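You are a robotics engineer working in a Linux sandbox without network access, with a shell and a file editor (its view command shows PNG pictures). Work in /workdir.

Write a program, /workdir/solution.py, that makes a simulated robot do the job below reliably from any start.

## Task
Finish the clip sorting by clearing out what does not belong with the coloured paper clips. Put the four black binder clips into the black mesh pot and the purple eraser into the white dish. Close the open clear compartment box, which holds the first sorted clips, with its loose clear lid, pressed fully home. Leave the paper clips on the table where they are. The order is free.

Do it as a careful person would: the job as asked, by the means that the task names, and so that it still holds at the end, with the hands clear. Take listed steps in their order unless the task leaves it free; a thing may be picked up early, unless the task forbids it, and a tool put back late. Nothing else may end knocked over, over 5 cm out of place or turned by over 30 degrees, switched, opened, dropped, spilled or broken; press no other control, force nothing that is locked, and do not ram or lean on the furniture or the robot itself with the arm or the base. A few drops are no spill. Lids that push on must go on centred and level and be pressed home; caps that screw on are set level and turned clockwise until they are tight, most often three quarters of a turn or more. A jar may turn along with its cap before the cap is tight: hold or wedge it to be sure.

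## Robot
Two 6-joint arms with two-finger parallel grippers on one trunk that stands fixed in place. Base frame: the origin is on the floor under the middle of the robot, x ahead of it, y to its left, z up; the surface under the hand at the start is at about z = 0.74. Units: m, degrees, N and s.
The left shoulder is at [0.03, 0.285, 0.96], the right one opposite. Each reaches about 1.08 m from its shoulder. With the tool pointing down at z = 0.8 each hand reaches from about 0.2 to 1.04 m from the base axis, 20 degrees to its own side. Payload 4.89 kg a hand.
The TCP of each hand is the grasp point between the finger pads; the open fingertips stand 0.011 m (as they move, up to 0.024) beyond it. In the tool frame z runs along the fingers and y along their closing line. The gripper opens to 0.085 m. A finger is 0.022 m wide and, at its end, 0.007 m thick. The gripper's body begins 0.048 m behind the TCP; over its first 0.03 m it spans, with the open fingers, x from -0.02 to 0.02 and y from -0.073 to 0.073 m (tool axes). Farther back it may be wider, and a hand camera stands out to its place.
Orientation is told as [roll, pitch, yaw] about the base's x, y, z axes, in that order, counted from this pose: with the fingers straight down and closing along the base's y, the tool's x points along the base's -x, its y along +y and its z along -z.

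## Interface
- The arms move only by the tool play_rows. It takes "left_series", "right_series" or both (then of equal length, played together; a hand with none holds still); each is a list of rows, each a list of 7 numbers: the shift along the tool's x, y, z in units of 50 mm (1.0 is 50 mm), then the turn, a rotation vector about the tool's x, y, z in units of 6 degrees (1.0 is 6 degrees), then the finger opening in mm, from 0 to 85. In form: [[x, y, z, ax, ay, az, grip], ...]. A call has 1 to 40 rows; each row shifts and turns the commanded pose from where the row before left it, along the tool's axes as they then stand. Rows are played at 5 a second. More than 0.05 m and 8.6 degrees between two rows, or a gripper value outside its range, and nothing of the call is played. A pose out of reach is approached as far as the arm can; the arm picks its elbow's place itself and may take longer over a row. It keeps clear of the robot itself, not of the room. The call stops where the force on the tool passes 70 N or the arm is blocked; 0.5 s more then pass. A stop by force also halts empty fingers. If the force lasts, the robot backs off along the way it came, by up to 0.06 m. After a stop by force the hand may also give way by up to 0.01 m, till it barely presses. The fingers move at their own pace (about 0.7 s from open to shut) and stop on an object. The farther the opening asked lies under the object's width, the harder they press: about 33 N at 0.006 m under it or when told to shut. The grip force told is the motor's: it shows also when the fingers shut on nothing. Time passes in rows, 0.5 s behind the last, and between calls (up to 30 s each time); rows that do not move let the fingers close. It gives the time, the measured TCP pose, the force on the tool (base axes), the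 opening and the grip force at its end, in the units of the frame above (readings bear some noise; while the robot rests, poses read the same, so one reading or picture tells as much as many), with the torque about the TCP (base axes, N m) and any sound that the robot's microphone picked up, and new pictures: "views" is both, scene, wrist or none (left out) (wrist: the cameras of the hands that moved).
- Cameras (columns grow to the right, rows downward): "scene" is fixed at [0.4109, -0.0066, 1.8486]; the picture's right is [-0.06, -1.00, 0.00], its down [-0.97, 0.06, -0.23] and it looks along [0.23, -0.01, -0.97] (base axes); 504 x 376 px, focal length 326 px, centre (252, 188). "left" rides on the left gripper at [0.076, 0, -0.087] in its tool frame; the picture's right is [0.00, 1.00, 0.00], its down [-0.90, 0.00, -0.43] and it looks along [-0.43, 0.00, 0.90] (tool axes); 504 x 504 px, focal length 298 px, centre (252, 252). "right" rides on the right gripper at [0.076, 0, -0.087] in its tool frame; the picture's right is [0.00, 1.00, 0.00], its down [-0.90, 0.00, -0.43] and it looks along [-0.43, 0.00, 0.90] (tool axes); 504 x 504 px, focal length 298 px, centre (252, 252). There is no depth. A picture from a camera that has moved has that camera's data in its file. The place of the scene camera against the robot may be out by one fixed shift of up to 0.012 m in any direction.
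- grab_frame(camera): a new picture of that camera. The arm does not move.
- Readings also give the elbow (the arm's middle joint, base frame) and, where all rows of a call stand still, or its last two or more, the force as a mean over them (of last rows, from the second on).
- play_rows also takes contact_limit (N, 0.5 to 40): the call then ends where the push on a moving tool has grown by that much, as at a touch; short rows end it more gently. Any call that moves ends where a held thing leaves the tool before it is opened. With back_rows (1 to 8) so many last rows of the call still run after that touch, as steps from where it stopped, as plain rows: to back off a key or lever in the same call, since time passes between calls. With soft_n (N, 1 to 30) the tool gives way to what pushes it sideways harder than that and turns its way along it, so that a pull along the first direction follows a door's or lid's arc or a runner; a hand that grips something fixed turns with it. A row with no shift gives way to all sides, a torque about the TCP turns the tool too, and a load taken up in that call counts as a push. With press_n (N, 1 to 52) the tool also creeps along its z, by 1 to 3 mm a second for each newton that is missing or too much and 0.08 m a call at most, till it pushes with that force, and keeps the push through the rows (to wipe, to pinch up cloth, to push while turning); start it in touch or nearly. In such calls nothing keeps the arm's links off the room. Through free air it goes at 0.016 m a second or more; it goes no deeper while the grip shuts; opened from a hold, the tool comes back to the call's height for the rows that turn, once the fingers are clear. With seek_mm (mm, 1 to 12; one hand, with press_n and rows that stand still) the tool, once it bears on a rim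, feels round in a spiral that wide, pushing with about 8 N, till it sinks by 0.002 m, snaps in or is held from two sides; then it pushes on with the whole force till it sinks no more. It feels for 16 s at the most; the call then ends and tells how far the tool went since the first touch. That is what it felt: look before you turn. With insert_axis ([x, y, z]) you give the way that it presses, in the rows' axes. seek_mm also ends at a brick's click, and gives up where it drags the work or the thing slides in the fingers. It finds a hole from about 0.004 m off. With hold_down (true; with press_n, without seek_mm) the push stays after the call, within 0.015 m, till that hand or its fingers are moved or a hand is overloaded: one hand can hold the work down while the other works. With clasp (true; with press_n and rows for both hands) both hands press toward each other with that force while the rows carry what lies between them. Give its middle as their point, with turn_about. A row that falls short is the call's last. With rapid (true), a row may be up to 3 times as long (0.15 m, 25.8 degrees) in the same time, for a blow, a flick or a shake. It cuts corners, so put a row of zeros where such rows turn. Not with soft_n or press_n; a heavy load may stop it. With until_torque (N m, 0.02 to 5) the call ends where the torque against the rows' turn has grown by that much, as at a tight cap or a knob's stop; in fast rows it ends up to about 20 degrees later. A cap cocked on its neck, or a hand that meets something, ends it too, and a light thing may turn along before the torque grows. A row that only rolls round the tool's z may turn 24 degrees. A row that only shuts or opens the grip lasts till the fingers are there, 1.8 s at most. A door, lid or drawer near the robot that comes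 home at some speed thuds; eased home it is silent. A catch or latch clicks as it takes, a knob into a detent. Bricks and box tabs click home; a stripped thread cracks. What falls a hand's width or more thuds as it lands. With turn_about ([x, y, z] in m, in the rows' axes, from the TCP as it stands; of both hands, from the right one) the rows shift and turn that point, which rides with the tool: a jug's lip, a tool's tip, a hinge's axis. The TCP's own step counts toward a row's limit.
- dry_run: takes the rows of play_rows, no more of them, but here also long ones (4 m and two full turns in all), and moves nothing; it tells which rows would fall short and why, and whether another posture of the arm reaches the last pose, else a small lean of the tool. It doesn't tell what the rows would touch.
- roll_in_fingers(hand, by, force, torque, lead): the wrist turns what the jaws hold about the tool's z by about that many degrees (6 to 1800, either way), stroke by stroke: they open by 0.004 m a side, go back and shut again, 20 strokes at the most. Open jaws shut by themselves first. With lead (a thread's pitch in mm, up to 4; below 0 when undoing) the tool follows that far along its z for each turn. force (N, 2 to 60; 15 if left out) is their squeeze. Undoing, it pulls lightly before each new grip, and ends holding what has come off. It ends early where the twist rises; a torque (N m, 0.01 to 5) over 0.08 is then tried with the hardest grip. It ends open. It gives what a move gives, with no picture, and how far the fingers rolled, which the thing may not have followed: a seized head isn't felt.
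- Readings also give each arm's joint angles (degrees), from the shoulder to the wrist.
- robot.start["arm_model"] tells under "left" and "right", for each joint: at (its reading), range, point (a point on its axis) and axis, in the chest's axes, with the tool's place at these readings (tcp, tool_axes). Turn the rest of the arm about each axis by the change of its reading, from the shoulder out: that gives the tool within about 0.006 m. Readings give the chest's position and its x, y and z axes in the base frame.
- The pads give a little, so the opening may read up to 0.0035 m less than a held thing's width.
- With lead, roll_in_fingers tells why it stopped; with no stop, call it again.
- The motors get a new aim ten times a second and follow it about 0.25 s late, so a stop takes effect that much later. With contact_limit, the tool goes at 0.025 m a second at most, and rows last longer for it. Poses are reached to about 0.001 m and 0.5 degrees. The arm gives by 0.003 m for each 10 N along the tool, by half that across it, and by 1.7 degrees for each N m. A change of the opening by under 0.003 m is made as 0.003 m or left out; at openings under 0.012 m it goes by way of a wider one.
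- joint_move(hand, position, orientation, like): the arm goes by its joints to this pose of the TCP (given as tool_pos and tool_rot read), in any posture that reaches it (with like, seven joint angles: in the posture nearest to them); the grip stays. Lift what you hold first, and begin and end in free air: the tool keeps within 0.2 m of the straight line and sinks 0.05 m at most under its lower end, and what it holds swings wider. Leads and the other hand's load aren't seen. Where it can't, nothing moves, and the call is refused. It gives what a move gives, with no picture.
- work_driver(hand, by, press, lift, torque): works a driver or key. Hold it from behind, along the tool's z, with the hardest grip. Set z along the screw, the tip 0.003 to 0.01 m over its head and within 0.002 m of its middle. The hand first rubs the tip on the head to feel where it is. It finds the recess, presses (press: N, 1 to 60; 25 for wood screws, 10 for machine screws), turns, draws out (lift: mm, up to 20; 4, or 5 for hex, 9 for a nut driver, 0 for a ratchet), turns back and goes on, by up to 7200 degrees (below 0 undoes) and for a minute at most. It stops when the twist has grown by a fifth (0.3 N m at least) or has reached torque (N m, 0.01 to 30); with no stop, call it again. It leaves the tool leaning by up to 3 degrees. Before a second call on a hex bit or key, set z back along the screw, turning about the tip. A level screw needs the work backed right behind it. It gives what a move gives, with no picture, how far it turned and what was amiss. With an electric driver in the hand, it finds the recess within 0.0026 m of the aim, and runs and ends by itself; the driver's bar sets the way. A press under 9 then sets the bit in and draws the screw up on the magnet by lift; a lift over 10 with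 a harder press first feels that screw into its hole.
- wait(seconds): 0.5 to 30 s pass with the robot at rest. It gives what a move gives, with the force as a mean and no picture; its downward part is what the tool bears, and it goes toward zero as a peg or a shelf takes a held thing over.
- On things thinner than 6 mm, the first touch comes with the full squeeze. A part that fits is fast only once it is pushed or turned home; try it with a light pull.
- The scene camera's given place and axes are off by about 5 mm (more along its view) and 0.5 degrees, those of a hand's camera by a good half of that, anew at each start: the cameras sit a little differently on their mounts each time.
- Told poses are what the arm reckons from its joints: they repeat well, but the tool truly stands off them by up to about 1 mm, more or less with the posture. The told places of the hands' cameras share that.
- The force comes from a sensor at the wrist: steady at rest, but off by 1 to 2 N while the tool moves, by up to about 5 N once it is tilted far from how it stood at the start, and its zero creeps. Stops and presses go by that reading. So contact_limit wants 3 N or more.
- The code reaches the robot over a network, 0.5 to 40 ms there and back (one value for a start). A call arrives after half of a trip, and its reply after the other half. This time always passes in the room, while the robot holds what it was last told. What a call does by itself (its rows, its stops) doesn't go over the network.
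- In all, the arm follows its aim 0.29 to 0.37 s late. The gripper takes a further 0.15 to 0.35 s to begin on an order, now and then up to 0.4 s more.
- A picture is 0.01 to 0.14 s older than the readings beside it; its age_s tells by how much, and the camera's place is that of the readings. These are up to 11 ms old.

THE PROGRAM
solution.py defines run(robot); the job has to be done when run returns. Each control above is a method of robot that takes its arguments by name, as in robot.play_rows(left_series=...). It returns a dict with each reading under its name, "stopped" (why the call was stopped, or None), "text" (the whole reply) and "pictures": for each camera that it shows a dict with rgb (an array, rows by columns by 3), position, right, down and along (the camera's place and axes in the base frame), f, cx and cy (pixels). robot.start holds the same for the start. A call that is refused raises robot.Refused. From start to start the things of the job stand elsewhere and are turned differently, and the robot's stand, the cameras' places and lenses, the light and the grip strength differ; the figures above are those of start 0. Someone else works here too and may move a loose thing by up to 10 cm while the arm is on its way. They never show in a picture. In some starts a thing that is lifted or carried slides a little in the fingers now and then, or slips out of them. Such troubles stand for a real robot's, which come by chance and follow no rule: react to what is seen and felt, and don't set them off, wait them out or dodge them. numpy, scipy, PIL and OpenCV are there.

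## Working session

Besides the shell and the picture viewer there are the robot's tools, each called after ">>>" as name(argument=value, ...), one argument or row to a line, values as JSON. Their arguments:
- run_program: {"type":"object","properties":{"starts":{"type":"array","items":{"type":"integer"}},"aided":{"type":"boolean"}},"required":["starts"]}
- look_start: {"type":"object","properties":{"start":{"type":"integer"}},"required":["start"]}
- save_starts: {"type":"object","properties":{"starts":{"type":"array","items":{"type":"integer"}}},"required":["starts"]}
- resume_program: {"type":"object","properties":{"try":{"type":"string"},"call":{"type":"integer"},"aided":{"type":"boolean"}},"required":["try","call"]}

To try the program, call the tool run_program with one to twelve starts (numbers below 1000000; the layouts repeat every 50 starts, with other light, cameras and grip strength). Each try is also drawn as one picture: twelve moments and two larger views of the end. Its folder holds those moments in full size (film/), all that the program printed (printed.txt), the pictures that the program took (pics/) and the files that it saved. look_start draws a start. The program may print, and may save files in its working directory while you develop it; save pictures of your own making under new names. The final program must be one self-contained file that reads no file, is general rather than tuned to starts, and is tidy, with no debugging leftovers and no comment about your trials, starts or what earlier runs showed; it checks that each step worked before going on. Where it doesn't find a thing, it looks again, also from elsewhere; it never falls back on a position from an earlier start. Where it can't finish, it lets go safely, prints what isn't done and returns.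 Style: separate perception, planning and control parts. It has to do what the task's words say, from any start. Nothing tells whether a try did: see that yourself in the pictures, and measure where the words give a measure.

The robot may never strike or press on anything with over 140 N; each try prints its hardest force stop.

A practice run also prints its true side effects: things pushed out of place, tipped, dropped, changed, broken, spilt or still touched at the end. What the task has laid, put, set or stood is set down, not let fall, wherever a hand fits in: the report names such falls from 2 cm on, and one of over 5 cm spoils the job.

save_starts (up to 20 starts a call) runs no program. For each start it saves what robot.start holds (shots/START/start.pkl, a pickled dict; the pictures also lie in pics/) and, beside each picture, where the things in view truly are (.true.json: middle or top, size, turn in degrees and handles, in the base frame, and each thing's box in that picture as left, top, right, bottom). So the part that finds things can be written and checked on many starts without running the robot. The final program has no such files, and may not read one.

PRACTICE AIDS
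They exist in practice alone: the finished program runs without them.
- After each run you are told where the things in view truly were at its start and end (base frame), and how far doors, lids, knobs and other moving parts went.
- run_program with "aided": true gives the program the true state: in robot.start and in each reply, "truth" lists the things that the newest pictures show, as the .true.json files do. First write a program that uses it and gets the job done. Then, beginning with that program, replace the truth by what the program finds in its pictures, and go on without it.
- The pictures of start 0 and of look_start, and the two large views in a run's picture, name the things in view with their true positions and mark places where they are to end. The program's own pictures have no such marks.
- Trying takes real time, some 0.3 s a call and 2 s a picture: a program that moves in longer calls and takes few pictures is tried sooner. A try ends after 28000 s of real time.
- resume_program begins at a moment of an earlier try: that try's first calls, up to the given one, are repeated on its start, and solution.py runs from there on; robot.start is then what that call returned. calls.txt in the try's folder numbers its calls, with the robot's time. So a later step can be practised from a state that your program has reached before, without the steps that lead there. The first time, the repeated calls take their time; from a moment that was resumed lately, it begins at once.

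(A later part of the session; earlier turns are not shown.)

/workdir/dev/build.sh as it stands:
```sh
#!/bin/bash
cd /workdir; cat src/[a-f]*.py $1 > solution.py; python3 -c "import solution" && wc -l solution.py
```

View /workdir/dev/endcheck.png

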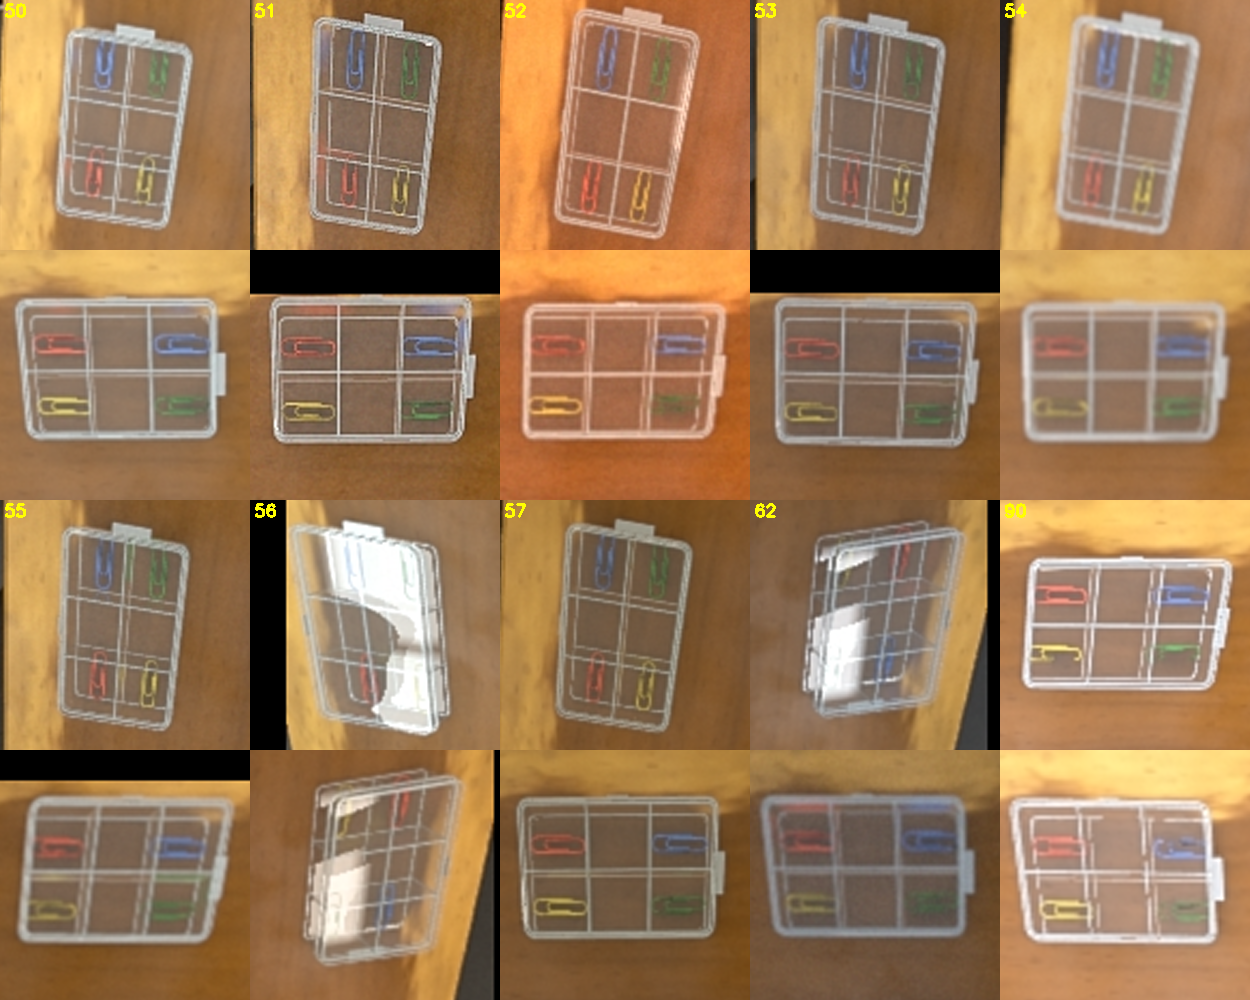

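View /workdir/view/z.png

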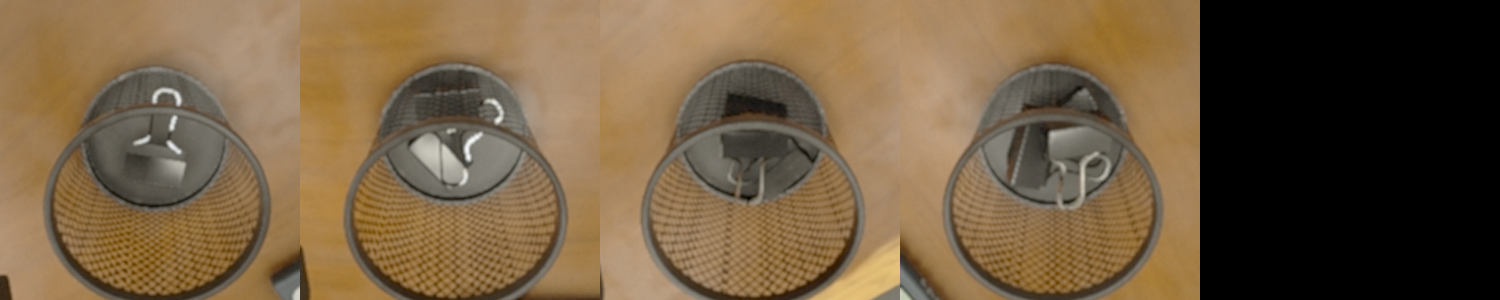

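```bash
cd /workdir; dev/build.sh; cp solution.py dev/final_v5.py; sed -n 1,490p solution.py
```

```text
1839 solution.py
"""Clip sorting: lid onto the box, binder clips into the pot, eraser into the dish.

The parts are: models (shapes of the things and of the hand), perception (pictures
to poses), planning (poses to grasps and paths), control (paths to robot calls) and
the job, which ties them together and checks every step.
Lengths are in metres and angles in radians, in the robot's base frame.
"""
import re
from contextlib import suppress
from copy import copy
from dataclasses import dataclass, field, replace
from functools import cached_property, partial, reduce
from itertools import combinations, product

import cv2
import numpy as np
from scipy import ndimage, optimize
from scipy.spatial import ConvexHull
from scipy.spatial.transform import Rotation

# ======================================================================== models

TABLE = 0.74
UP = np.array([0.0, 0.0, 1.0])
FULL_OPENING = 0.085


def unit(v):
    return v / np.linalg.norm(v, axis=-1, keepdims=True)


def turn(rotvec):
    return Rotation.from_rotvec(rotvec).as_matrix()


def yawed(angle):
    return turn(np.multiply.outer(angle, UP))


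def angle_between(a, b):
    return Rotation.from_matrix(a.T @ b).magnitude()


def box_distance(aside, above):
    """Signed distance to an upright solid, from how far a point is beside it and above it."""
    return np.hypot(aside.clip(0), above.clip(0)) + np.maximum(aside, above).clip(None, 0)


@dataclass
class Pose:
    """A place and the axes there, as the columns of rot."""
    pos: np.ndarray
    rot: np.ndarray

    def apply(self, points):
        return np.asarray(points) @ self.rot.T + self.pos

    def __matmul__(self, other):
        return Pose(self.apply(other.pos), self.rot @ other.rot)

    def inverse(self):
        return Pose(-self.rot.T @ self.pos, self.rot.T)

    def shifted(self, shift):
        return Pose(self.pos + shift, self.rot)

    def raised(self, height):
        return self.shifted(height * UP)


STILL = Pose(np.zeros(3), np.eye(3))


def cuboid(xs, ys, zs):
    return np.array(list(product(xs, ys, zs)))


def circle(radius, z, count=48, closed=False):
    a = np.arange(count + closed) * 2 * np.pi / count
    return np.column_stack([radius * np.cos(a), radius * np.sin(a), np.full(len(a), z)])


def rectangle(length, width, z):
    return cuboid([-length / 2, length / 2], [-width / 2, width / 2], [z])[[0, 1, 3, 2, 0]]


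def strokes(*polylines):
    """Start and end points of all the straight pieces of some lines."""
    return np.vstack([np.repeat(np.array(line, float), 2, axis=0)[1:-1] for line in polylines])


@dataclass
class Cue:
    """A part of a thing that shows in pictures: a convex solid by its corners, or thin lines as strokes."""
    evidence: str               # the View's map in which it stands out
    points: np.ndarray
    solid: bool = True
    weight: float = 1.0
    coarseness: float = 1.0     # widens the strip that is compared across its edges
    sleeve: bool = False        # a solid of which only the faces around the x axis show

    def shown_to(self, eye):
        if not self.sleeve:
            return self.points
        facing = (np.sign(self.points) * (eye - self.points))[:, 1:].max(1)
        return self.points[facing >= min(0, np.median(facing))]


@dataclass
class Grip:
    """Where a thing can be pinched, in its own frame."""
    point: tuple
    axis: tuple
    width: float
    cost: float = 0.0


@dataclass(eq=False)
class Shape:
    """A kind of thing, in its own frame."""
    name: str
    points: np.ndarray          # corners that span it
    cues: list
    posts: list                 # (point, radius) of upright cylinders that cover it
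    yaws: np.ndarray            # the turns on the table that are worth telling apart
    least_score: float = 0.6    # how well the cues must fit for the thing to count as seen
    rests: list = field(default_factory=lambda: [np.eye(3)])   # the ways it can lie, likeliest first
    grips: list = field(default_factory=list)
    body: ConvexHull = None     # the part that the fingers pinch
    uniform: bool = False       # its first cue fills its outline evenly
    downhill: tuple = (0, 0, 0)     # the way in which its top slopes down, if it does

    def lying(self, xy, yaw, rest=0):
        rot = yawed(yaw) @ self.rests[rest]
        return Pose(np.array([*xy, TABLE - (self.points @ rot[2]).min()]), rot)

    def settled(self, pose):
        """The way of lying on the table that is nearest to a pose."""
        rest = np.argmax([abs(pose.rot[2] @ rest[2]) for rest in self.rests])
        ahead = pose.rot @ self.rests[rest][0]
        return self.lying(pose.pos[:2], np.arctan2(ahead[1], ahead[0]), rest)


POT_RADIUS, POT_INNER_RADIUS, POT_HEIGHT = 0.040, 0.037, 0.098
DISH_RADIUS, DISH_HEIGHT = 0.039, 0.025
DISH_PROFILE = ([0.021, DISH_RADIUS], [0.003, DISH_HEIGHT])     # radii and heights of its inner face
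BOX_LENGTH, BOX_WIDTH, BOX_HEIGHT = 0.093, 0.055, 0.021
LID_LENGTH, LID_WIDTH, LID_HEIGHT = 0.097, 0.059, 0.006
LID_DEPTH = 0.0048              # of the hollow under its top
LID_HOME = 0.017                # height of the underside of a lid that is pressed home
SCALE_LENGTH, SCALE_WIDTH, SCALE_HEIGHT = 0.12, 0.11, 0.021
CLIP_COUNT = 4

CLIP_BODY = np.vstack([cuboid([-0.009], [-0.016, 0.016], [-0.008, 0.008]),
                       cuboid([0.011], [-0.016, 0.016], [-0.003, 0.003])])
CLIP_HANDLES = strokes([(0.018, -0.0055, 0), (0.038, -0.006, 0), (0.041, -0.003, 0),
                        (0.041, 0.003, 0), (0.038, 0.006, 0), (0.018, 0.0055, 0)])
CLIP = Shape(
    "binder clip", np.vstack([CLIP_BODY, cuboid([0.042], [-0.006, 0.006], [-0.001, 0.001])]),
    cues=[Cue("colourless", CLIP_BODY), Cue("black", CLIP_BODY, weight=0.5),
          Cue("wiry", CLIP_HANDLES, solid=False, weight=0.7)],
    posts=[((0, -0.006, 0), 0.013), ((0, 0.006, 0), 0.013), ((0.033, 0, 0), 0.009)],
    yaws=np.radians(np.arange(0, 360, 15)),
    rests=[turn([0, 0.14, 0]), turn([0, -np.pi / 2, 0]), turn([np.pi / 2, 0, 0])],
    grips=[Grip((0.002, 0, z), (0, 1, 0), 0.032, cost=250 * abs(z)) for z in (0, -0.008, 0.008)]
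    + [Grip((-0.004, y, 0), (0, 0, 1), 0.016, cost=100 * abs(y)) for y in (0, -0.012, 0.012)],
    body=ConvexHull(CLIP_BODY), uniform=True, downhill=(1, 0, 0))
ERASER_BODY = cuboid([-0.031, 0.031], [-0.011, 0.011], [-0.006, 0.006])
ERASER = Shape(
    "eraser", ERASER_BODY,
    cues=[Cue("purple", cuboid([-0.029, 0.006], [-0.0105, 0.0105], [-0.006, 0.006]), sleeve=True),
          Cue("purple_or_white", cuboid([-0.029, 0.031], [-0.0105, 0.0105], [-0.006, 0.006]))],
    posts=[((x, 0, 0), 0.014) for x in (-0.02, 0, 0.02)],
    yaws=CLIP.yaws,
    rests=[np.eye(3), turn([np.pi / 2, 0, 0])],
    grips=[Grip((x, 0, 0), axis, width, cost=40 * abs(x))
           for axis, width in (((0, 1, 0), 0.022), ((0, 0, 1), 0.012)) for x in (0, -0.01, 0.01)]
    + [Grip((0, 0, 0), (1, 0, 0), 0.062, cost=1.0)],
    body=ConvexHull(ERASER_BODY))
POT = Shape(
    "pot", np.vstack([circle(POT_RADIUS, 0, 12), circle(POT_RADIUS, POT_HEIGHT, 12)]),
    cues=[Cue("colourless", strokes(circle(0.039, POT_HEIGHT - 0.002, closed=True)), solid=False, coarseness=2.0),
          Cue("colourless", circle(0.041, 0.005), weight=0.5)],
    posts=[((0, 0, 0), POT_RADIUS)], yaws=np.zeros(1), least_score=0.5)
DISH = Shape(
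    "dish", np.vstack([circle(0.022, 0, 12), circle(DISH_RADIUS, DISH_HEIGHT, 12)]),
    cues=[Cue("ivory", np.vstack([circle(0.021, 0), circle(0.04, DISH_HEIGHT - 0.0015)]))],
    posts=[((0, 0, 0), DISH_RADIUS)], yaws=np.zeros(1), least_score=0.72)
BOX = Shape(
    "box", np.vstack([rectangle(BOX_LENGTH, BOX_WIDTH, z)[:4] for z in (0, BOX_HEIGHT)]),
    cues=[Cue("light_lines", strokes(rectangle(0.0915, 0.0538, 0.02)), solid=False),
          Cue("light_lines", np.vstack([cuboid([-0.044, 0.044], [0], [0.02]),
                                        cuboid([-0.0153, 0.0153], [-0.025, 0.025], [0.02])]), solid=False),
          Cue("light_lines", strokes(rectangle(0.09, 0.052, 0.001)), solid=False, weight=0.5)],
    posts=[(point, 0.018) for point in cuboid([-0.032, 0, 0.032], [-0.013, 0.013], [0])]
    + [(point, 0.008) for point in cuboid([-0.042, 0.042], [-0.023, 0.023], [0])],
    yaws=np.radians(np.arange(0, 180, 4)))
LID = Shape(
    "lid", np.vstack([rectangle(LID_LENGTH, LID_WIDTH, z)[:4] for z in (0, LID_HEIGHT)]),
    cues=[Cue("light_lines", strokes(rectangle(0.0948, 0.0572, z)), solid=False) for z in (0.005, 0.001)],
    posts=BOX.posts, yaws=BOX.yaws)
SCALE_BODY = np.vstack([rectangle(SCALE_LENGTH, SCALE_WIDTH, z)[:4] for z in (0, SCALE_HEIGHT)])
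SCALE = Shape(
    "scale", SCALE_BODY, cues=[Cue("colourless", SCALE_BODY - [0, 0, 0.001])],
    posts=[(point, 0.017) for point in cuboid(np.linspace(-0.045, 0.045, 5), np.linspace(-0.04, 0.04, 5), [0])]
    + [(point, 0.007) for point in cuboid([-0.054, 0.054], [-0.049, 0.049], [0])],
    yaws=np.radians(np.arange(0, 180, 6)), least_score=0.75, uniform=True)


@dataclass(eq=False)
class Thing:
    shape: Shape
    pose: Pose
    score: float = 0.0

    @property
    def xy(self):
        return self.pose.pos[:2]

    @property
    def points(self):
        return self.pose.apply(self.shape.points)

    def distance(self, other):
        return np.linalg.norm(self.xy - other.xy)

    def offset(self, other):
        """How far any of its points is from the same point of the thing in another pose."""
        return np.linalg.norm(self.points - other.points, axis=1).max()

    def bears(self, other):
        """Whether the middle of another thing is over this one."""
        x, y, z = self.pose.inverse().apply(other.pose.pos)
        length, width, height = self.shape.points.max(0)
        return abs(x) < length and abs(y) < width and z > height

    def posts(self):
        """Rows of x, y, radius and top."""
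        top = self.points[:, 2].max()
        return [[*self.pose.apply(point)[:2], radius, top] for point, radius in self.shape.posts]


def tip_reach(opening):
    """How far the fingertips stand beyond the TCP: they swing on links as they close."""
    return np.sqrt(0.0575 ** 2 - (opening / 2 - 0.0056) ** 2) - 0.033


def hand_blocks(opening):
    """Corners of convex blocks that make up what the hand's camera sees of the hand."""
    half, tip = opening / 2, tip_reach(opening)
    pad = cuboid([-0.0115, 0.0115], [half, half + 0.0095], [tip - 0.04, tip + 0.0005])
    links = np.vstack([cuboid([-0.015, 0.015], [half + 0.005, half + 0.012], [tip - 0.036]),
                       cuboid([-0.015, 0.015], [half + 0.028], [tip - 0.045]),
                       cuboid([-0.02, 0.02], [0.006, 0.064 + half / 4], [-0.066])])
    palm = cuboid([0, 0.025], [-0.045, 0.045], [-0.075, -0.054])
    return [pad, pad * [1, -1, 1], links, links * [1, -1, 1], palm]


def finger_balls(opening):
    """Rows of x, y, z and radius that cover the fingers' ends, in the tool frame."""
    half, tip = opening / 2, tip_reach(opening)
    pads = [(x, half + 0.004, tip - back, 0.004) for x in (-0.007, 0.007) for back in (0.004, 0.018, 0.032)]
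    one = np.array(pads + [(0, half + 0.007, tip - back, 0.007) for back in (0.012, 0.026)])
    return np.vstack([one, one * [1, -1, 1, 1]])


def tips_depth(rot, opening):
    """How far the lowest point of the fingers lies under the TCP."""
    balls = finger_balls(opening)
    return (balls[:, 3] - balls[:, :3] @ rot[2]).max()


def hand_balls(opening):
    """Rows of x, y, z and radius that cover the rest of the hand and its camera."""
    half, tip = opening / 2, tip_reach(opening)
    knuckle, crank = np.array([half + 0.016, tip - 0.052]), np.array([0.05 + half / 5, -0.07])
    one = np.array([(0, *point, 0.015) for point in np.linspace(knuckle, crank, 3)])
    middle = [(0, 0, -0.07, 0.028), (0, 0, -0.1, 0.04), (0, 0, -0.14, 0.04), (0, 0, -0.19, 0.045),
              (0.078, 0, -0.102, 0.03), (0.055, 0, -0.13, 0.03)]
    return np.vstack([one, one * [1, -1, 1, 1], middle])


# ==================================================================== perception

CELL = 0.002                                # size of a pixel in maps of the table
MAP_CORNER, MAP_SIZE = np.array([0.1, -0.8]), (600, 800)
MAP_POINTS = np.dstack([*(MAP_CORNER[:, None, None] + CELL * np.indices(MAP_SIZE)), np.full(MAP_SIZE, TABLE)])


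def blur(image, sigma):
    return cv2.GaussianBlur(np.float32(image), (0, 0), sigma)


def sample(image, uv):
    """Values of an image between its pixels; zero outside it."""
    rows = np.float32(uv).reshape(-1, uv.shape[-2], 2)
    return cv2.remap(image, rows, None, cv2.INTER_LINEAR).reshape(uv.shape[:-1])


def ramp(values, start, end):
    return np.clip((values - start) / (end - start), 0, 1)


def disc(radius):
    return cv2.getStructuringElement(cv2.MORPH_ELLIPSE, (2 * round(radius) + 1,) * 2)


@dataclass
class Camera:
    """A pinhole camera; its axes are the picture's right, its down and the line of sight."""
    pose: Pose
    focal: float
    centre: np.ndarray

    def project(self, points):
        local = (points - self.pose.pos) @ self.pose.rot
        return self.centre + self.focal * local[..., :2] / np.maximum(local[..., 2:], 1e-3)

    def on_plane(self, uv, height):
        ray = ((uv - self.centre) / self.focal) @ self.pose.rot[:, :2].T + self.pose.rot[:, 2]
        return self.pose.pos + ray * (height - self.pose.pos[2]) / np.minimum(ray[..., 2:], -0.05)

    def scale(self, point):
        """Pixels to the metre at a point."""
        return self.focal / max((point - self.pose.pos) @ self.pose.rot[:, 2], 0.03)

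    def remounted(self, error):
        """The camera as it truly sits, given the shift and turn of its mount."""
        return Camera(self.pose @ Pose(error[:3], turn(error[3:])), self.focal, self.centre)


class View:
    """A picture from a hand's camera."""

    def __init__(self, picture, tool, opening):
        axes = np.column_stack([picture["right"], picture["down"], picture["along"]])
        self.told = Camera(Pose(np.array(picture["position"]), Rotation.from_matrix(axes).as_matrix()),
                           picture["f"], np.array([picture["cx"], picture["cy"]]) - 0.5)
        self.camera, self.tool, self.opening = self.told, tool, opening
        self.rgb = np.asarray(picture["rgb"], np.uint8)
        self.level = 0.0        # how high over the table things are looked for

    def corrected(self, mount_error):
        self.camera = self.told.remounted(mount_error)
        self.__dict__.pop("clear", None)
        return self

    def silhouette(self, points):
        mask = np.zeros(self.rgb.shape[:2], np.uint8)
        return cv2.fillConvexPoly(mask, cv2.convexHull(np.int32(self.camera.project(points).round())), 1) > 0

    @cached_property
    def clear(self):
        """1 where the hand itself is not in the way."""
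        hand = np.any([self.silhouette(self.tool.apply(block)) for block in hand_blocks(self.opening)], axis=0)
        return np.float32(~ndimage.binary_dilation(hand, iterations=2))

    def without(self, *things):
        """The same view, with what some things cover of it left out."""
        mask = np.zeros(self.rgb.shape[:2], np.uint8)
        for thing in things:
            for cue in thing.shape.cues:
                uv = np.int32(self.camera.project(thing.pose.apply(cue.points)).round())
                if cue.solid:
                    cv2.fillConvexPoly(mask, cv2.convexHull(uv), 1)
                else:
                    cv2.polylines(mask, list(uv.reshape(-1, 2, 2)), False, 1)
        view = copy(self)
        view.clear = self.clear * (1 - cv2.dilate(mask, disc(3)))
        return view

    def atop(self, thing):
        """The same view, for finding what lies on a grey thing. There, dark has to stand in for colourless."""
        view = copy(self)
        view.level = thing.points[:, 2].max() - TABLE
        ground = cv2.morphologyEx(self.high, cv2.MORPH_CLOSE, disc(0.015 * self.camera.scale(thing.pose.pos)))
        view.colourless = view.black = ramp(self.high / (ground + 5), 0.8, 0.5)
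        return view

    def from_above(self, image, points=MAP_POINTS):
        """An image laid out on a grid of points."""
        return sample(image, self.camera.project(points))

    @cached_property
    def pixels_per_mm(self):
        return self.camera.scale(self.camera.on_plane(self.camera.centre, TABLE)) / 1000

    @property
    def low(self):
        return blur(self.rgb, 0.6).min(2)

    @property
    def high(self):
        return blur(self.rgb, 0.6).max(2)

    def _relative(self, tone):
        """A tone over its usual level on the table nearby."""
        step = max(round(6 * self.pixels_per_mm), 3)
        coarse, clear = tone[step // 2::step, step // 2::step], self.clear[step // 2::step, step // 2::step] > 0
        coarse = np.where(clear, coarse, np.percentile(coarse[clear], 60))
        return tone / (5 + cv2.resize(np.float32(cv2.medianBlur(np.uint8(coarse), 31)), tone.shape[::-1]))

    def _ridges(self, image, operation):
        return cv2.morphologyEx(image, operation, disc(max(2.5 * self.pixels_per_mm, 2)))

    @property
    def brightness(self):
        high = self.high
        return high / np.median(high[self.clear > 0])

    @cached_property
    def colourless(self):
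        return ramp(self._relative(self.high - self.low), 0.75, 0.25)

    @cached_property
    def black(self):
        return self.colourless * ramp(self.brightness, 1.0, 0.6)

    @cached_property
    def white(self):
        return ramp(self.low / (self.high + 5), 0.58, 0.76) * ramp(self.brightness, 0.55, 0.9)

    @cached_property
    def ivory(self):
        """White, but less so where it is as bluish as the glare on the table."""
        red, _, blue = np.moveaxis(blur(self.rgb, 0.6), 2, 0)
        return self.white * np.clip(1 + 3 * (red - blue) / (self.high + 5), 0, 1.5)

    @cached_property
    def purple(self):
        red, green, blue = np.moveaxis(blur(self.rgb, 0.8), 2, 0)
        return ramp((red - green) / (blue + 20), -0.04, 0.04) * ramp((blue - green) / (blue + 20), 0.05, 0.3)

    @cached_property
    def purple_or_white(self):
        return np.maximum(self.purple, self.white)

    @cached_property
    def light_lines(self):
        return np.tanh(self._ridges(self.low, cv2.MORPH_TOPHAT) / 35)

    @cached_property
    def wiry(self):
        return np.maximum(self.light_lines, np.tanh(5 * self._ridges(self.brightness, cv2.MORPH_BLACKHAT)))

    def grain(self, sigma):
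        """The table's texture at one scale, seen from above, and where it is in sight."""
        seen = self.from_above(cv2.erode(self.clear, disc(6), borderValue=0))
        shade = seen * self.from_above(np.log(np.float32(self.rgb[..., :2]).mean(2) + 10))
        fine, coarse = (blur(shade, s) / (blur(seen, s) + 1e-4) for s in (sigma, 3 * sigma))
        return np.tanh((fine - coarse) / 0.02) * seen, seen


def likeness(first, second, sigma):
    """Local correlation of two views' grain."""
    (a, a_seen), (b, b_seen) = first, second
    both = a_seen * b_seen
    power = np.sqrt(blur(a * a * both, sigma) * blur(b * b * both, sigma)) + 0.01
    return both * (blur(both, sigma) > 0.6) * blur(a * b * both, sigma) / power


def mount_error(views):
    """How a camera sits off its told place: the error that makes its views of the table agree."""
    spread = np.array([0.003] * 3 + [0.005] * 3)
    error = np.zeros(6)
    for sigma in (3.5, 2.0, 1.2, 0.9):
        grains = [view.corrected(error).grain(sigma) for view in views]
        pairs = []
        for (a, first), (b, second) in combinations(zip(views, grains), 2):
            weight = likeness(first, second, 4 + 3 * sigma)[::4, ::4] - 0.2
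            if (weight > 0).any():
                pairs.append((a, b, first[0], second[0], MAP_POINTS[::4, ::4][weight > 0], weight[weight > 0]))

        def read(view, grain, points, trial):
            uv = view.told.remounted(trial).project(points)
            return sample(grain, ((view.camera.on_plane(uv, TABLE)[:, :2] - MAP_CORNER) / CELL)[:, ::-1])

        def misfit(trial):
            return np.concatenate([weight * (read(a, first, points, trial) - read(b, second, points, trial))
                                   for a, b, first, second, points, weight in pairs] + [trial / spread])

        def slopes(trial):
            return np.column_stack([(misfit(trial + d) - misfit(trial - d)) / (2 * d.sum())
                                    for d in np.diag(spread / 5)])

        error = optimize.least_squares(misfit, error, slopes, x_scale=spread, max_nfev=6).x
    return error


# Offsets across an edge or a thin line, and the weights of what is seen there.
```

```bash
cd /workdir; sed -n 490,900p solution.py
```

```text
# Offsets across an edge or a thin line, and the weights of what is seen there.
EDGE_PROFILE = np.array([(-0.004, -0.002, -0.0007, 0.0007, 0.002, 0.004), (0.25, 0.35, 0.4, -0.4, -0.35, -0.25)])
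LINE_PROFILE = np.array([(-0.0025, -0.0005, 0, 0.0005, 0.0025), (-0.4, 0.25, 0.5, 0.25, -0.4)])
STENCIL_REACH = 44                          # in cells
SURE_CLIP, SURE_LID = 0.76, 0.85            # scores from which a fit is believed without more ado


def probes(cue, pose, camera, count=64):
    """Pixels across the cue's edges or lines, and the weights that make a contrast of what they show."""
    uv = camera.project(pose.apply(cue.shown_to((camera.pose.pos - pose.pos) @ pose.rot)))
    if cue.solid:
        starts = uv[cv2.convexHull(np.float32(uv), returnPoints=False)[:, 0]]
        steps = np.roll(starts, -1, axis=0) - starts
    else:
        starts, steps = uv[::2], uv[1::2] - uv[::2]
    lengths = np.hypot(*steps.T) + 1e-9
    ends = lengths.cumsum()
    travelled = (np.arange(count) + 0.5) * ends[-1] / count
    piece = np.searchsorted(ends, travelled)
    along = steps[piece] / lengths[piece, None]
    spots = starts[piece] + along * (travelled - ends[piece] + lengths[piece])[:, None]
    offsets, weights = EDGE_PROFILE if cue.solid else LINE_PROFILE
    offsets = offsets * cue.coarseness * max(camera.scale(pose.apply(cue.points[0])), 1000)
    return spots + offsets[:, None, None] * along[:, ::-1] * [1, -1], weights


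def agreement(shape, pose, views, shifts=np.zeros((1, 3)), enough=0.3):
    """How much of the shape's cues shows with enough contrast, for each of some small shifts of the pose."""
    contrast = seen = np.zeros(len(shifts))
    for view, cue in product(views, shape.cues):
        uv, weights = probes(cue, pose, view.camera)
        middle = pose.apply(cue.points).mean(0)
        uv = uv + (view.camera.project(middle + shifts) - view.camera.project(middle))[:, None, None]
        clear = sample(view.clear, uv).min(1)
        shown = np.tanh(weights @ sample(getattr(view, cue.evidence), uv) / enough)
        contrast = contrast + cue.weight * (clear * shown).mean(1)
        seen = seen + cue.weight * clear.mean(1)
    return contrast / np.maximum(seen, 0.6 * sum(cue.weight for cue in shape.cues))


def refine(shape, pose, views, freedoms, stiffness=0.0, evaluations=150):
    """The best pose nearby. Each freedom is a typical shift and turn about the thing's origin."""
    def moved(amounts):
        step = amounts @ freedoms
        return Pose(pose.pos + step[:3], turn(step[3:]) @ pose.rot)

    def misfit(amounts):
        return stiffness * amounts @ amounts - agreement(shape, moved(amounts), views, enough=1.0)[0]

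    simplex = np.vstack([np.zeros(len(freedoms)), np.eye(len(freedoms))])
    result = optimize.minimize(misfit, simplex[0], method="Nelder-Mead",
                               options=dict(initial_simplex=simplex, maxfev=evaluations, xatol=0.03, fatol=1e-3))
    return Thing(shape, moved(result.x), agreement(shape, moved(result.x), views)[0])


def sliding(shape, step):
    """The freedoms of a thing that lies on the table."""
    freedoms = np.diag([step, step, 0, 0, 0, step / np.linalg.norm(shape.points[:, :2], axis=1).max()])
    return freedoms[[0, 1, 5] if len(shape.yaws) > 1 else [0, 1]]


def patch(view, thing, growth):
    """The pixels that a thing's first cue covers, with its outline moved out or in by some length."""
    outline = np.uint8(view.silhouette(thing.pose.apply(thing.shape.cues[0].points)))
    change = cv2.dilate if growth > 0 else cv2.erode
    return view.clear * change(outline, disc(abs(growth) * view.camera.scale(thing.pose.pos))) > 0


def vetted(thing, views):
    """Caps the score of an evenly filled shape by how much its inside stands out from its surroundings."""
    if thing.shape.uniform and views:
        inside, around = [], []
        for view in views:
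            evidence = getattr(view, thing.shape.cues[0].evidence)
            inside += list(evidence[patch(view, thing, -0.0015)])
            around += list(evidence[patch(view, thing, 0.009) & ~patch(view, thing, 0.003)])
        thing.score = min(thing.score, np.mean(inside or 0) - np.mean(around or 0) + 0.05)
    return thing


def is_credible(thing, views):
    """Whether a fit is good enough. A heap of paper clips fits a binder clip in part, but is black in no view."""
    if thing.shape is CLIP and CLIP.least_score < thing.score < SURE_CLIP:
        return any(np.mean(list(view.black[patch(view, thing, -0.0015)]) or 0) > 0.78
                   for view in showing(views, CLIP, thing.pose, 6))
    return thing.score > thing.shape.least_score


def showing(views, shape, pose, count=3):
    """The views that show most of a thing at a pose, and largest."""
    shares = np.array([sample(view.clear, view.camera.project(pose.apply(shape.points))).mean() for view in views])
    worth = shares ** 3 * [view.camera.scale(pose.pos) for view in views]
    return [views[i] for i in np.argsort(-worth)[:count] if shares[i] > 0.2 and worth[i] > 0.3 * worth.max()]


def corroborated(thing, views):
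    """Scores a fit by the three views that show it best, each of which may be out by a little."""
    if len(views) > 1 and thing.score > 0.35:
        shifts = cuboid(*[np.linspace(-0.002, 0.002, 9)] * 2, [0])
        scores = [0.4] * 3
        for view in showing(views, thing.shape, thing.pose, 6):
            fit = Thing(thing.shape, thing.pose, agreement(thing.shape, thing.pose, [view], shifts).max())
            scores.append(vetted(fit, [view]).score)
        thing.score = np.mean(sorted(scores)[-3:])
    return thing


def stencil(cue, pose):
    """What a cue looks like from straight above, as a filter for maps of the table."""
    far_above = Pose(100 * UP, np.array([[0.0, 1, 0], [1, 0, 0], [0, 0, -1]]))
    uv, weights = probes(cue, pose, Camera(far_above, 100 / CELL, np.full(2, STENCIL_REACH)), 256)
    uv = (uv + uv.mean(0)) / 2
    kernel = np.zeros((2 * STENCIL_REACH + 1,) * 2, np.float32)
    np.add.at(kernel, tuple(np.int32(uv.round()).T[::-1]), cue.weight * weights / 256)
    return blur(kernel, 0.7)


def likely_spots(shape, views, window, count):
    """The places in a window of the table where the shape's plan fits best, each with its turns, best first."""
    points, maps = MAP_POINTS[window], []
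    for cue in shape.cues:
        heights = shape.lying((0, 0), 0).apply(cue.points)[:, 2]
        level = points + UP * (0.3 * heights.min() + 0.7 * heights.max() - TABLE + views[0].level)
        seen = sum(view.from_above(view.clear, level) for view in views)
        maps.append(sum(view.from_above(view.clear * getattr(view, cue.evidence), level) for view in views)
                    / np.maximum(seen, 1))
    stencils = np.array([[stencil(cue, shape.lying((0, 0), yaw)) for cue in shape.cues] for yaw in shape.yaws])
    correlate = partial(cv2.filter2D, ddepth=-1, borderType=cv2.BORDER_CONSTANT)
    best = reduce(np.maximum, (sum(correlate(image, kernel=kernel) for image, kernel in zip(maps, kernels))
                               for kernels in stencils))
    peaks = np.argwhere((best == cv2.dilate(best, disc(8))) & (best > 0.02))
    peaks = peaks[np.argsort(-best[tuple(peaks.T)])[:count]]
    padded, size = np.pad(maps, [(0, 0), (STENCIL_REACH,) * 2, (STENCIL_REACH,) * 2]), stencils.shape[-1]
    fits = [(stencils * padded[:, i:i + size, j:j + size]).sum((1, 2, 3)) for i, j in peaks]
    return [(points[i, j, :2], shape.yaws[np.argsort(-fit)]) for (i, j), fit in zip(peaks, fits)]


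def best_at(shape, xy, yaws, views, rest=0):
    """The best fit of a shape about a spot."""
    level, views = views[0].level, showing(views, shape, shape.lying(xy, yaws[0]))
    shifts = cuboid(*[np.linspace(-0.009, 0.009, 13)] * 2, [0])
    rough = []
    for yaw in yaws:
        pose = shape.lying(xy, yaw, rest).raised(level)
        scores = agreement(shape, pose, views, shifts)
        rough.append(Thing(shape, pose.shifted(shifts[scores.argmax()]), scores.max()))
    rough.sort(key=lambda thing: -thing.score)
    if rough[0].score < 0.5 * shape.least_score:
        return rough[0]
    return max((vetted(refine(shape, thing.pose, views, sliding(shape, 0.001)), views) for thing in rough[:2]),
               key=lambda thing: thing.score)


def best_rest(shape, xy, yaws, views):
    """The best fit about a spot; the rarer ways of lying are tried where the usual one fits only in part."""
    best = best_at(shape, xy, yaws, views)
    if 0.6 * shape.least_score < best.score < 0.85:
        others = [best_at(shape, best.xy, yaws, views, rest) for rest in range(1, len(shape.rests))]
        best = max([best, *others], key=lambda thing: thing.score + 0.05 * (thing is best))
    return best


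def search(shape, views, count, near=None, reach=0.14):
    """Things of a shape in the views, best first: anywhere, or about a place."""
    window = np.s_[:, :]
    if near is not None:
        first, last = np.int32((near - MAP_CORNER + [[-reach - 0.05], [reach + 0.05]]) / CELL).clip(0)
        window = np.s_[first[0]:last[0], first[1]:last[1]]
    found = [corroborated(best_rest(shape, xy, yaws if shape.grips else yaws[:6], views), views)
             for xy, yaws in likely_spots(shape, views, window, count)]
    distinct = []
    for thing in sorted(found, key=lambda thing: -thing.score):
        if is_credible(thing, views) and all(thing.distance(other) > 0.02 for other in distinct):
            distinct.append(thing)
    return distinct


def search_atop(shape, views, scale):
    """Things of a shape that lie on the scale. They have to fit well, since its keys and display fit in part."""
    views = [view.atop(scale) for view in showing(views, SCALE, scale.pose, 6)]
    found = search(shape, views, 4, near=scale.xy, reach=0.02) if views else []
    return [thing for thing in found if scale.bears(thing) and thing.score > shape.least_score + 0.1]


def propped_lids(yaw):
    """Places and axes, in the box's frame, of a lid that slopes from its rim to the table or lies on top of it.

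    On top, the side that overhangs sinks until the hollow of the lid meets the rim.
    """
    x, y, _ = cuboid(np.arange(-0.099, 0.1, 0.003), np.arange(-0.081, 0.082, 0.003), [0]).T
    beyond = np.column_stack([abs(x) - BOX_LENGTH / 2, abs(y) - BOX_WIDTH / 2])
    out = beyond.max(1).clip(0)
    downhill = np.eye(3)[np.where(out > 0, beyond.argmax(1), 1)] * np.sign(np.column_stack([x, y, 0 * x]))
    reach = abs(downhill @ yawed(yaw)) @ [LID_LENGTH / 2, LID_WIDTH / 2, 0]
    sunk = LID_DEPTH / (BOX_WIDTH - abs(y).clip(0, 0.02)) * ramp(abs(y), 0.001, 0.005)
    slope = np.where(out > 0, np.arctan2(BOX_HEIGHT - 0.001, out + reach), sunk)
    pos = np.column_stack([x, y, BOX_HEIGHT - 0.0015 - out * np.tan(slope)])
    rot = turn(slope[:, None] * np.cross(UP, downhill)) @ yawed(yaw)
    return pos[out <= reach], rot[out <= reach]


def lid_on_box(box, views):
    """The best fit of a lid that has fallen onto the box."""
    near = showing(views, BOX, box.pose, 6)
    lines = [np.tanh(3 * blur(view.clear * view.light_lines, 0.001 * view.camera.scale(box.pose.pos))) for view in near]
    corners = rectangle(0.095, 0.057, LID_HEIGHT / 2)
    outline = np.linspace(corners[:-1], corners[1:], 8, endpoint=False).reshape(-1, 3)
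    rough = []
    for pos, rot in map(propped_lids, LID.yaws):
        points = box.pose.apply(outline @ rot.transpose(0, 2, 1) + pos[:, None])
        scores = sum((view.from_above(image, points).mean(1) for view, image in zip(near, lines)), np.zeros(len(pos)))
        rough += [Thing(LID, box.pose @ Pose(pos[i], rot[i]), scores[i]) for i in np.argsort(-scores)[:60]]
    rough.sort(key=lambda lid: -lid.score)
    fits = []
    while rough and len(fits) < 8:
        fits.append(refine(LID, rough[0].pose, near, np.diag([0.0015] * 3 + [0.05, 0.03, 0.03]), 0.005, 400))
        rough = [lid for lid in rough if lid.offset(rough[0]) > 0.008]
    return corroborated(max(fits, key=lambda fit: fit.score), views)


def find_again(thing, views, others):
    """A known thing where it was, or else where it has been moved to; None if the views do not show it."""
    shape = thing.shape
    views = [view.without(*others) for view in views]
    there = showing(views, shape, thing.pose)
    stayed = max((vetted(refine(shape, thing.pose.shifted(shift), there, sliding(shape, 0.001)), there)
                  for shift in best_shifts(thing, there, np.eye(3)[:2])), key=lambda fit: fit.score)
    if stayed.score > 0.8:
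        return stayed
    moved = [fit for fit in search(shape, views, 4, near=thing.xy) if fit.score > stayed.score + 0.08]
    if moved:
        return moved[0]
    return stayed if stayed.score > shape.least_score - 0.08 else None


def best_shifts(thing, views, axes, reach=0.008):
    """No shift, and the one along the given axes that makes a thing fit best."""
    steps = np.linspace(-reach, reach, 17)
    shifts = np.array(list(product(steps, repeat=len(axes)))) @ axes
    return [np.zeros(3), shifts[agreement(thing.shape, thing.pose, views, shifts).argmax()]]


def pot_in_place(pot, view):
    """Whether a view from the pot's mouth shows it where it was; if the fingers hide its rim, by its foot alone."""
    shifts = cuboid(*[np.linspace(-0.008, 0.008, 9)] * 2, [0])
    foot = replace(POT, cues=POT.cues[1:])
    return any(agreement(shape, pot.pose, [view], shifts).max() > POT.least_score for shape in (POT, foot))


def eraser_lies_in(dish, views):
    """Whether the eraser's sleeve shows in the dish, with nothing of it to speak of beyond the rim."""
    offsets = cuboid(*[np.arange(-0.06, 0.06, 0.001)] * 2, [0])
    points = dish.pose.pos + 0.029 * UP + offsets
    inside = np.linalg.norm(offsets, axis=1) < DISH_RADIUS
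    for view in showing(views, DISH, dish.pose):
        purple = view.from_above(view.clear * view.purple, points) > 0.5
        if purple[inside].sum() > max(200, 3 * purple[~inside].sum()):
            return True
    return False


def find_in_hand(load, view):
    """How a held thing sits in the fingers now: it can slide along the pads and turn between them."""
    x, y, z = view.tool.rot.T
    held = Thing(load.shape, view.tool @ load.pose)
    none = np.zeros(3)
    freedoms = np.array([[*(0.002 * x), *none], [*(0.001 * y), *none], [*(0.0007 * z), *none],
                         [*none, *(0.02 * y)], [*none, *(0.01 * z)]])
    fits = [refine(held.shape, held.pose.shifted(shift), [view], freedoms, stiffness=0.002, evaluations=250)
            for shift in best_shifts(held, [view], x[None], reach=0.012)]
    best = max(fits, key=lambda fit: fit.score)
    return Thing(load.shape, view.tool.inverse() @ best.pose, best.score)


ROOM_CELL, ROOM_POINTS = 5 * CELL, MAP_POINTS[::5, ::5]
TALLEST = 0.44                              # nothing on the table is taken to be taller
GRAIN_BLEED = 0.035                         # how far matching grain seems to go on past the foot of a tall thing


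@dataclass
class TableMap:
    """What a survey tells of the table, on a grid of ROOM_CELL."""
    room: np.ndarray            # signed distance to where tall things may stand
    bare: np.ndarray            # distance to the nearest untracked thing on the table, or to its edge

    @staticmethod
    def cells(points):
        """Grid coordinates of points, one array for each axis."""
        return np.moveaxis((points[..., :2] - MAP_CORNER) / ROOM_CELL, -1, 0)

    def unmark(self, things):
        """Leaves out what is tracked by itself."""
        free = self.bare > 0
        for *xy, radius, _ in (post for thing in things for post in thing.posts()):
            free |= np.linalg.norm(ROOM_POINTS[..., :2] - xy, axis=2) < radius + 0.012
        self.bare = ndimage.distance_transform_edt(free) * ROOM_CELL

    def bare_around(self, points):
        return ndimage.map_coordinates(self.bare, self.cells(points), order=1)

    def room_around(self, points):
        aside = ndimage.map_coordinates(self.room, self.cells(points), order=1, mode="nearest")
        return box_distance(aside, points[..., 2] - TABLE - TALLEST)


def map_table(surveys):
    """Maps the table from each camera's views.

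    Where two views agree on the grain, they see the table's top, and both lines of sight to it are free.
    So is the robot's own place in front of the table. Small gaps in between are taken for low things.
    """
    tops = np.full(ROOM_POINTS.shape[:2], np.inf)
    top_seen, plain, sightings = np.zeros((3, *tops.shape))
    shares = np.linspace(0, 1, 80)[:, None, None]
    for views in surveys:
        grains = [view.grain(1.0) for view in views]
        agreed = np.zeros((len(views), *tops.shape), bool)
        for i, j in combinations(range(len(views)), 2):
            if np.linalg.norm(views[i].camera.pose.pos - views[j].camera.pose.pos) > 0.1:
                alike = likeness(grains[i], grains[j], 7)[::5, ::5] > 0.5
                agreed[[i, j]] |= ndimage.binary_opening(alike, iterations=2)
        for view, (_, seen), sure in zip(views, grains, agreed):
            rays = (ROOM_POINTS[sure] * (1 - shares) + view.camera.pose.pos * shares).reshape(-1, 3)
            np.minimum.at(tops, tuple(np.int32(TableMap.cells(rays).round())), rays[:, 2] - TABLE)
            marks = np.maximum.reduce([view.colourless, view.white, view.purple, view.light_lines])
            plain += (seen * (cv2.dilate(view.from_above(marks), disc(2)) < 0.6))[::5, ::5]
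            sightings += seen[::5, ::5]
            top_seen += sure
    top_seen = ndimage.binary_fill_holes(ndimage.binary_closing(top_seen > 0, iterations=2))
    bare = ndimage.distance_transform_edt(top_seen & (plain > 0.5 * sightings)) * ROOM_CELL
    front = np.median(top_seen.argmax(0)[top_seen.any(0)]) if top_seen.any() else 0
    tops[:int(front) + 6] = 0
    unknown = tops > 0.25
    tall = ndimage.binary_propagation(ndimage.binary_opening(unknown, disc(6)), mask=unknown)
    room = ndimage.distance_transform_edt(~tall) - ndimage.distance_transform_edt(tall)
    return TableMap(room * ROOM_CELL - GRAIN_BLEED, bare)


# ====================================================================== planning

ROLL_LIMIT, LEAST_BEND, MOST_BEND = np.radians([171, 9, 155])
LOW_CLUTTER = 0.03              # height left free for things that are not tracked
LINK_MARGIN = 0.015             # more room for the arm's links than for the hand, since their touch is not felt
LOAD_MARGIN = 0.003             # how far off a held thing may be from where it is seen
RELAY_COST = 3.0                # what a second grasp is worth, against crowded or stretched poses
SLIDE_COST = 4.0                # the same for drawing a thing out of a tight place first
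SLIDE = 0.07                    # how far it is drawn
GRASP_SLACK = 0.016             # how much wider than a thing the fingers come down
LEAST_CONTACT = 30              # square millimetres of each pad that have to bear on a thing
POT_DIP = 0.024                 # how far the fingertips fit into the pot
POT_BERTH = 0.2                 # a low hand keeps this far from the pot, which someone may have moved
HOVER = 0.045                   # height of the last look before a grasp or a release
RIM = TABLE + POT_HEIGHT
OVER_RIM = RIM + 0.035          # the lowest the hand passes over the pot
ABOVE_ALL = RIM + 0.06          # from here it can go sideways whatever has happened
TRAVEL_HEIGHTS = (0, 0.1, 0.15, 0.19, 0.24, 0.34)
ALL_YAWS = np.radians(np.arange(0, 360, 7.5))


class Arm:
    """Closed-form kinematics of one arm with its elbow up, measured from the robot's own model."""

    def __init__(self, model, chest):
        point, axis = np.array(model["point"]) + chest, np.array(model["axis"])
        normal, hinge = axis[1], axis[5]
        centre = point[5] + hinge * (hinge @ (point[6] - point[5]))
        self.base = np.array([*point[0, :2], point[1, 2]])
        self.side = np.sign(self.base[1])
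        self.upper = np.linalg.norm(np.cross(point[3] - point[1], normal))
        self.fore = np.linalg.norm(np.cross(point[4] - point[3], normal))
        self.offset = normal @ (centre - point[0])
        self.wrist = abs(hinge @ (centre - point[4]))
        self.tool = np.linalg.norm(model["tcp"] + chest - centre)

    def _wrist_axes(self, pos, axis):
        centre = pos - self.tool * axis
        x, y = (centre - self.base)[:, :2].T
        heading = np.arctan2(y, x) - np.arcsin(np.clip(self.offset / np.hypot(x, y), -1, 1))
        normal = yawed(heading)[:, :, 1]
        return centre, normal, unit(np.cross(axis, normal))

    def roll(self, pos, rot):
        """Angle of the last joint."""
        hinge = self._wrist_axes(pos, rot[:, :, 2])[2]
        return np.arctan2((hinge * rot[:, :, 1]).sum(1), -(hinge * rot[:, :, 0]).sum(1))

    def rotation(self, pos, axis, roll):
        """The tool's axes, given its pointing direction and the angle of the last joint."""
        hinge = self._wrist_axes(pos, axis)[2]
        x = -np.cos(roll)[:, None] * hinge - np.sin(roll)[:, None] * np.cross(axis, hinge)
        return np.stack([x, np.cross(axis, x), axis], axis=2)

    def links(self, pos, rot):
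        """The elbow's bend (0 where out of reach) and balls that cover forearm and wrist."""
        centre, normal, hinge = self._wrist_axes(pos, rot[:, :, 2])
        inner = centre - self.wrist * hinge
        outer = inner - self.offset * normal
        span = np.linalg.norm(outer - self.base, axis=1, keepdims=True)
        line = (outer - self.base) / span
        cosine = (span[:, 0] ** 2 - self.upper ** 2 - self.fore ** 2) / (2 * self.upper * self.fore)
        along = (span ** 2 + self.upper ** 2 - self.fore ** 2) / (2 * span)
        rise = np.sqrt(np.maximum(self.upper ** 2 - along ** 2, 0))
        elbow = self.base + along * line + rise * np.cross(line, normal)
        forearm = [elbow + share * (outer - elbow) for share in (0.25, 0.5, 0.75)]
        balls = np.stack(forearm + [outer + 0.01 * self.side * normal, inner, centre], axis=1)
        return np.arccos(np.clip(cosine, -1, 1)), np.dstack([balls, np.full(balls.shape[:2], 0.05)])


@dataclass
class Space:
    """What is known of the room: the map of the table and the things on it."""
```

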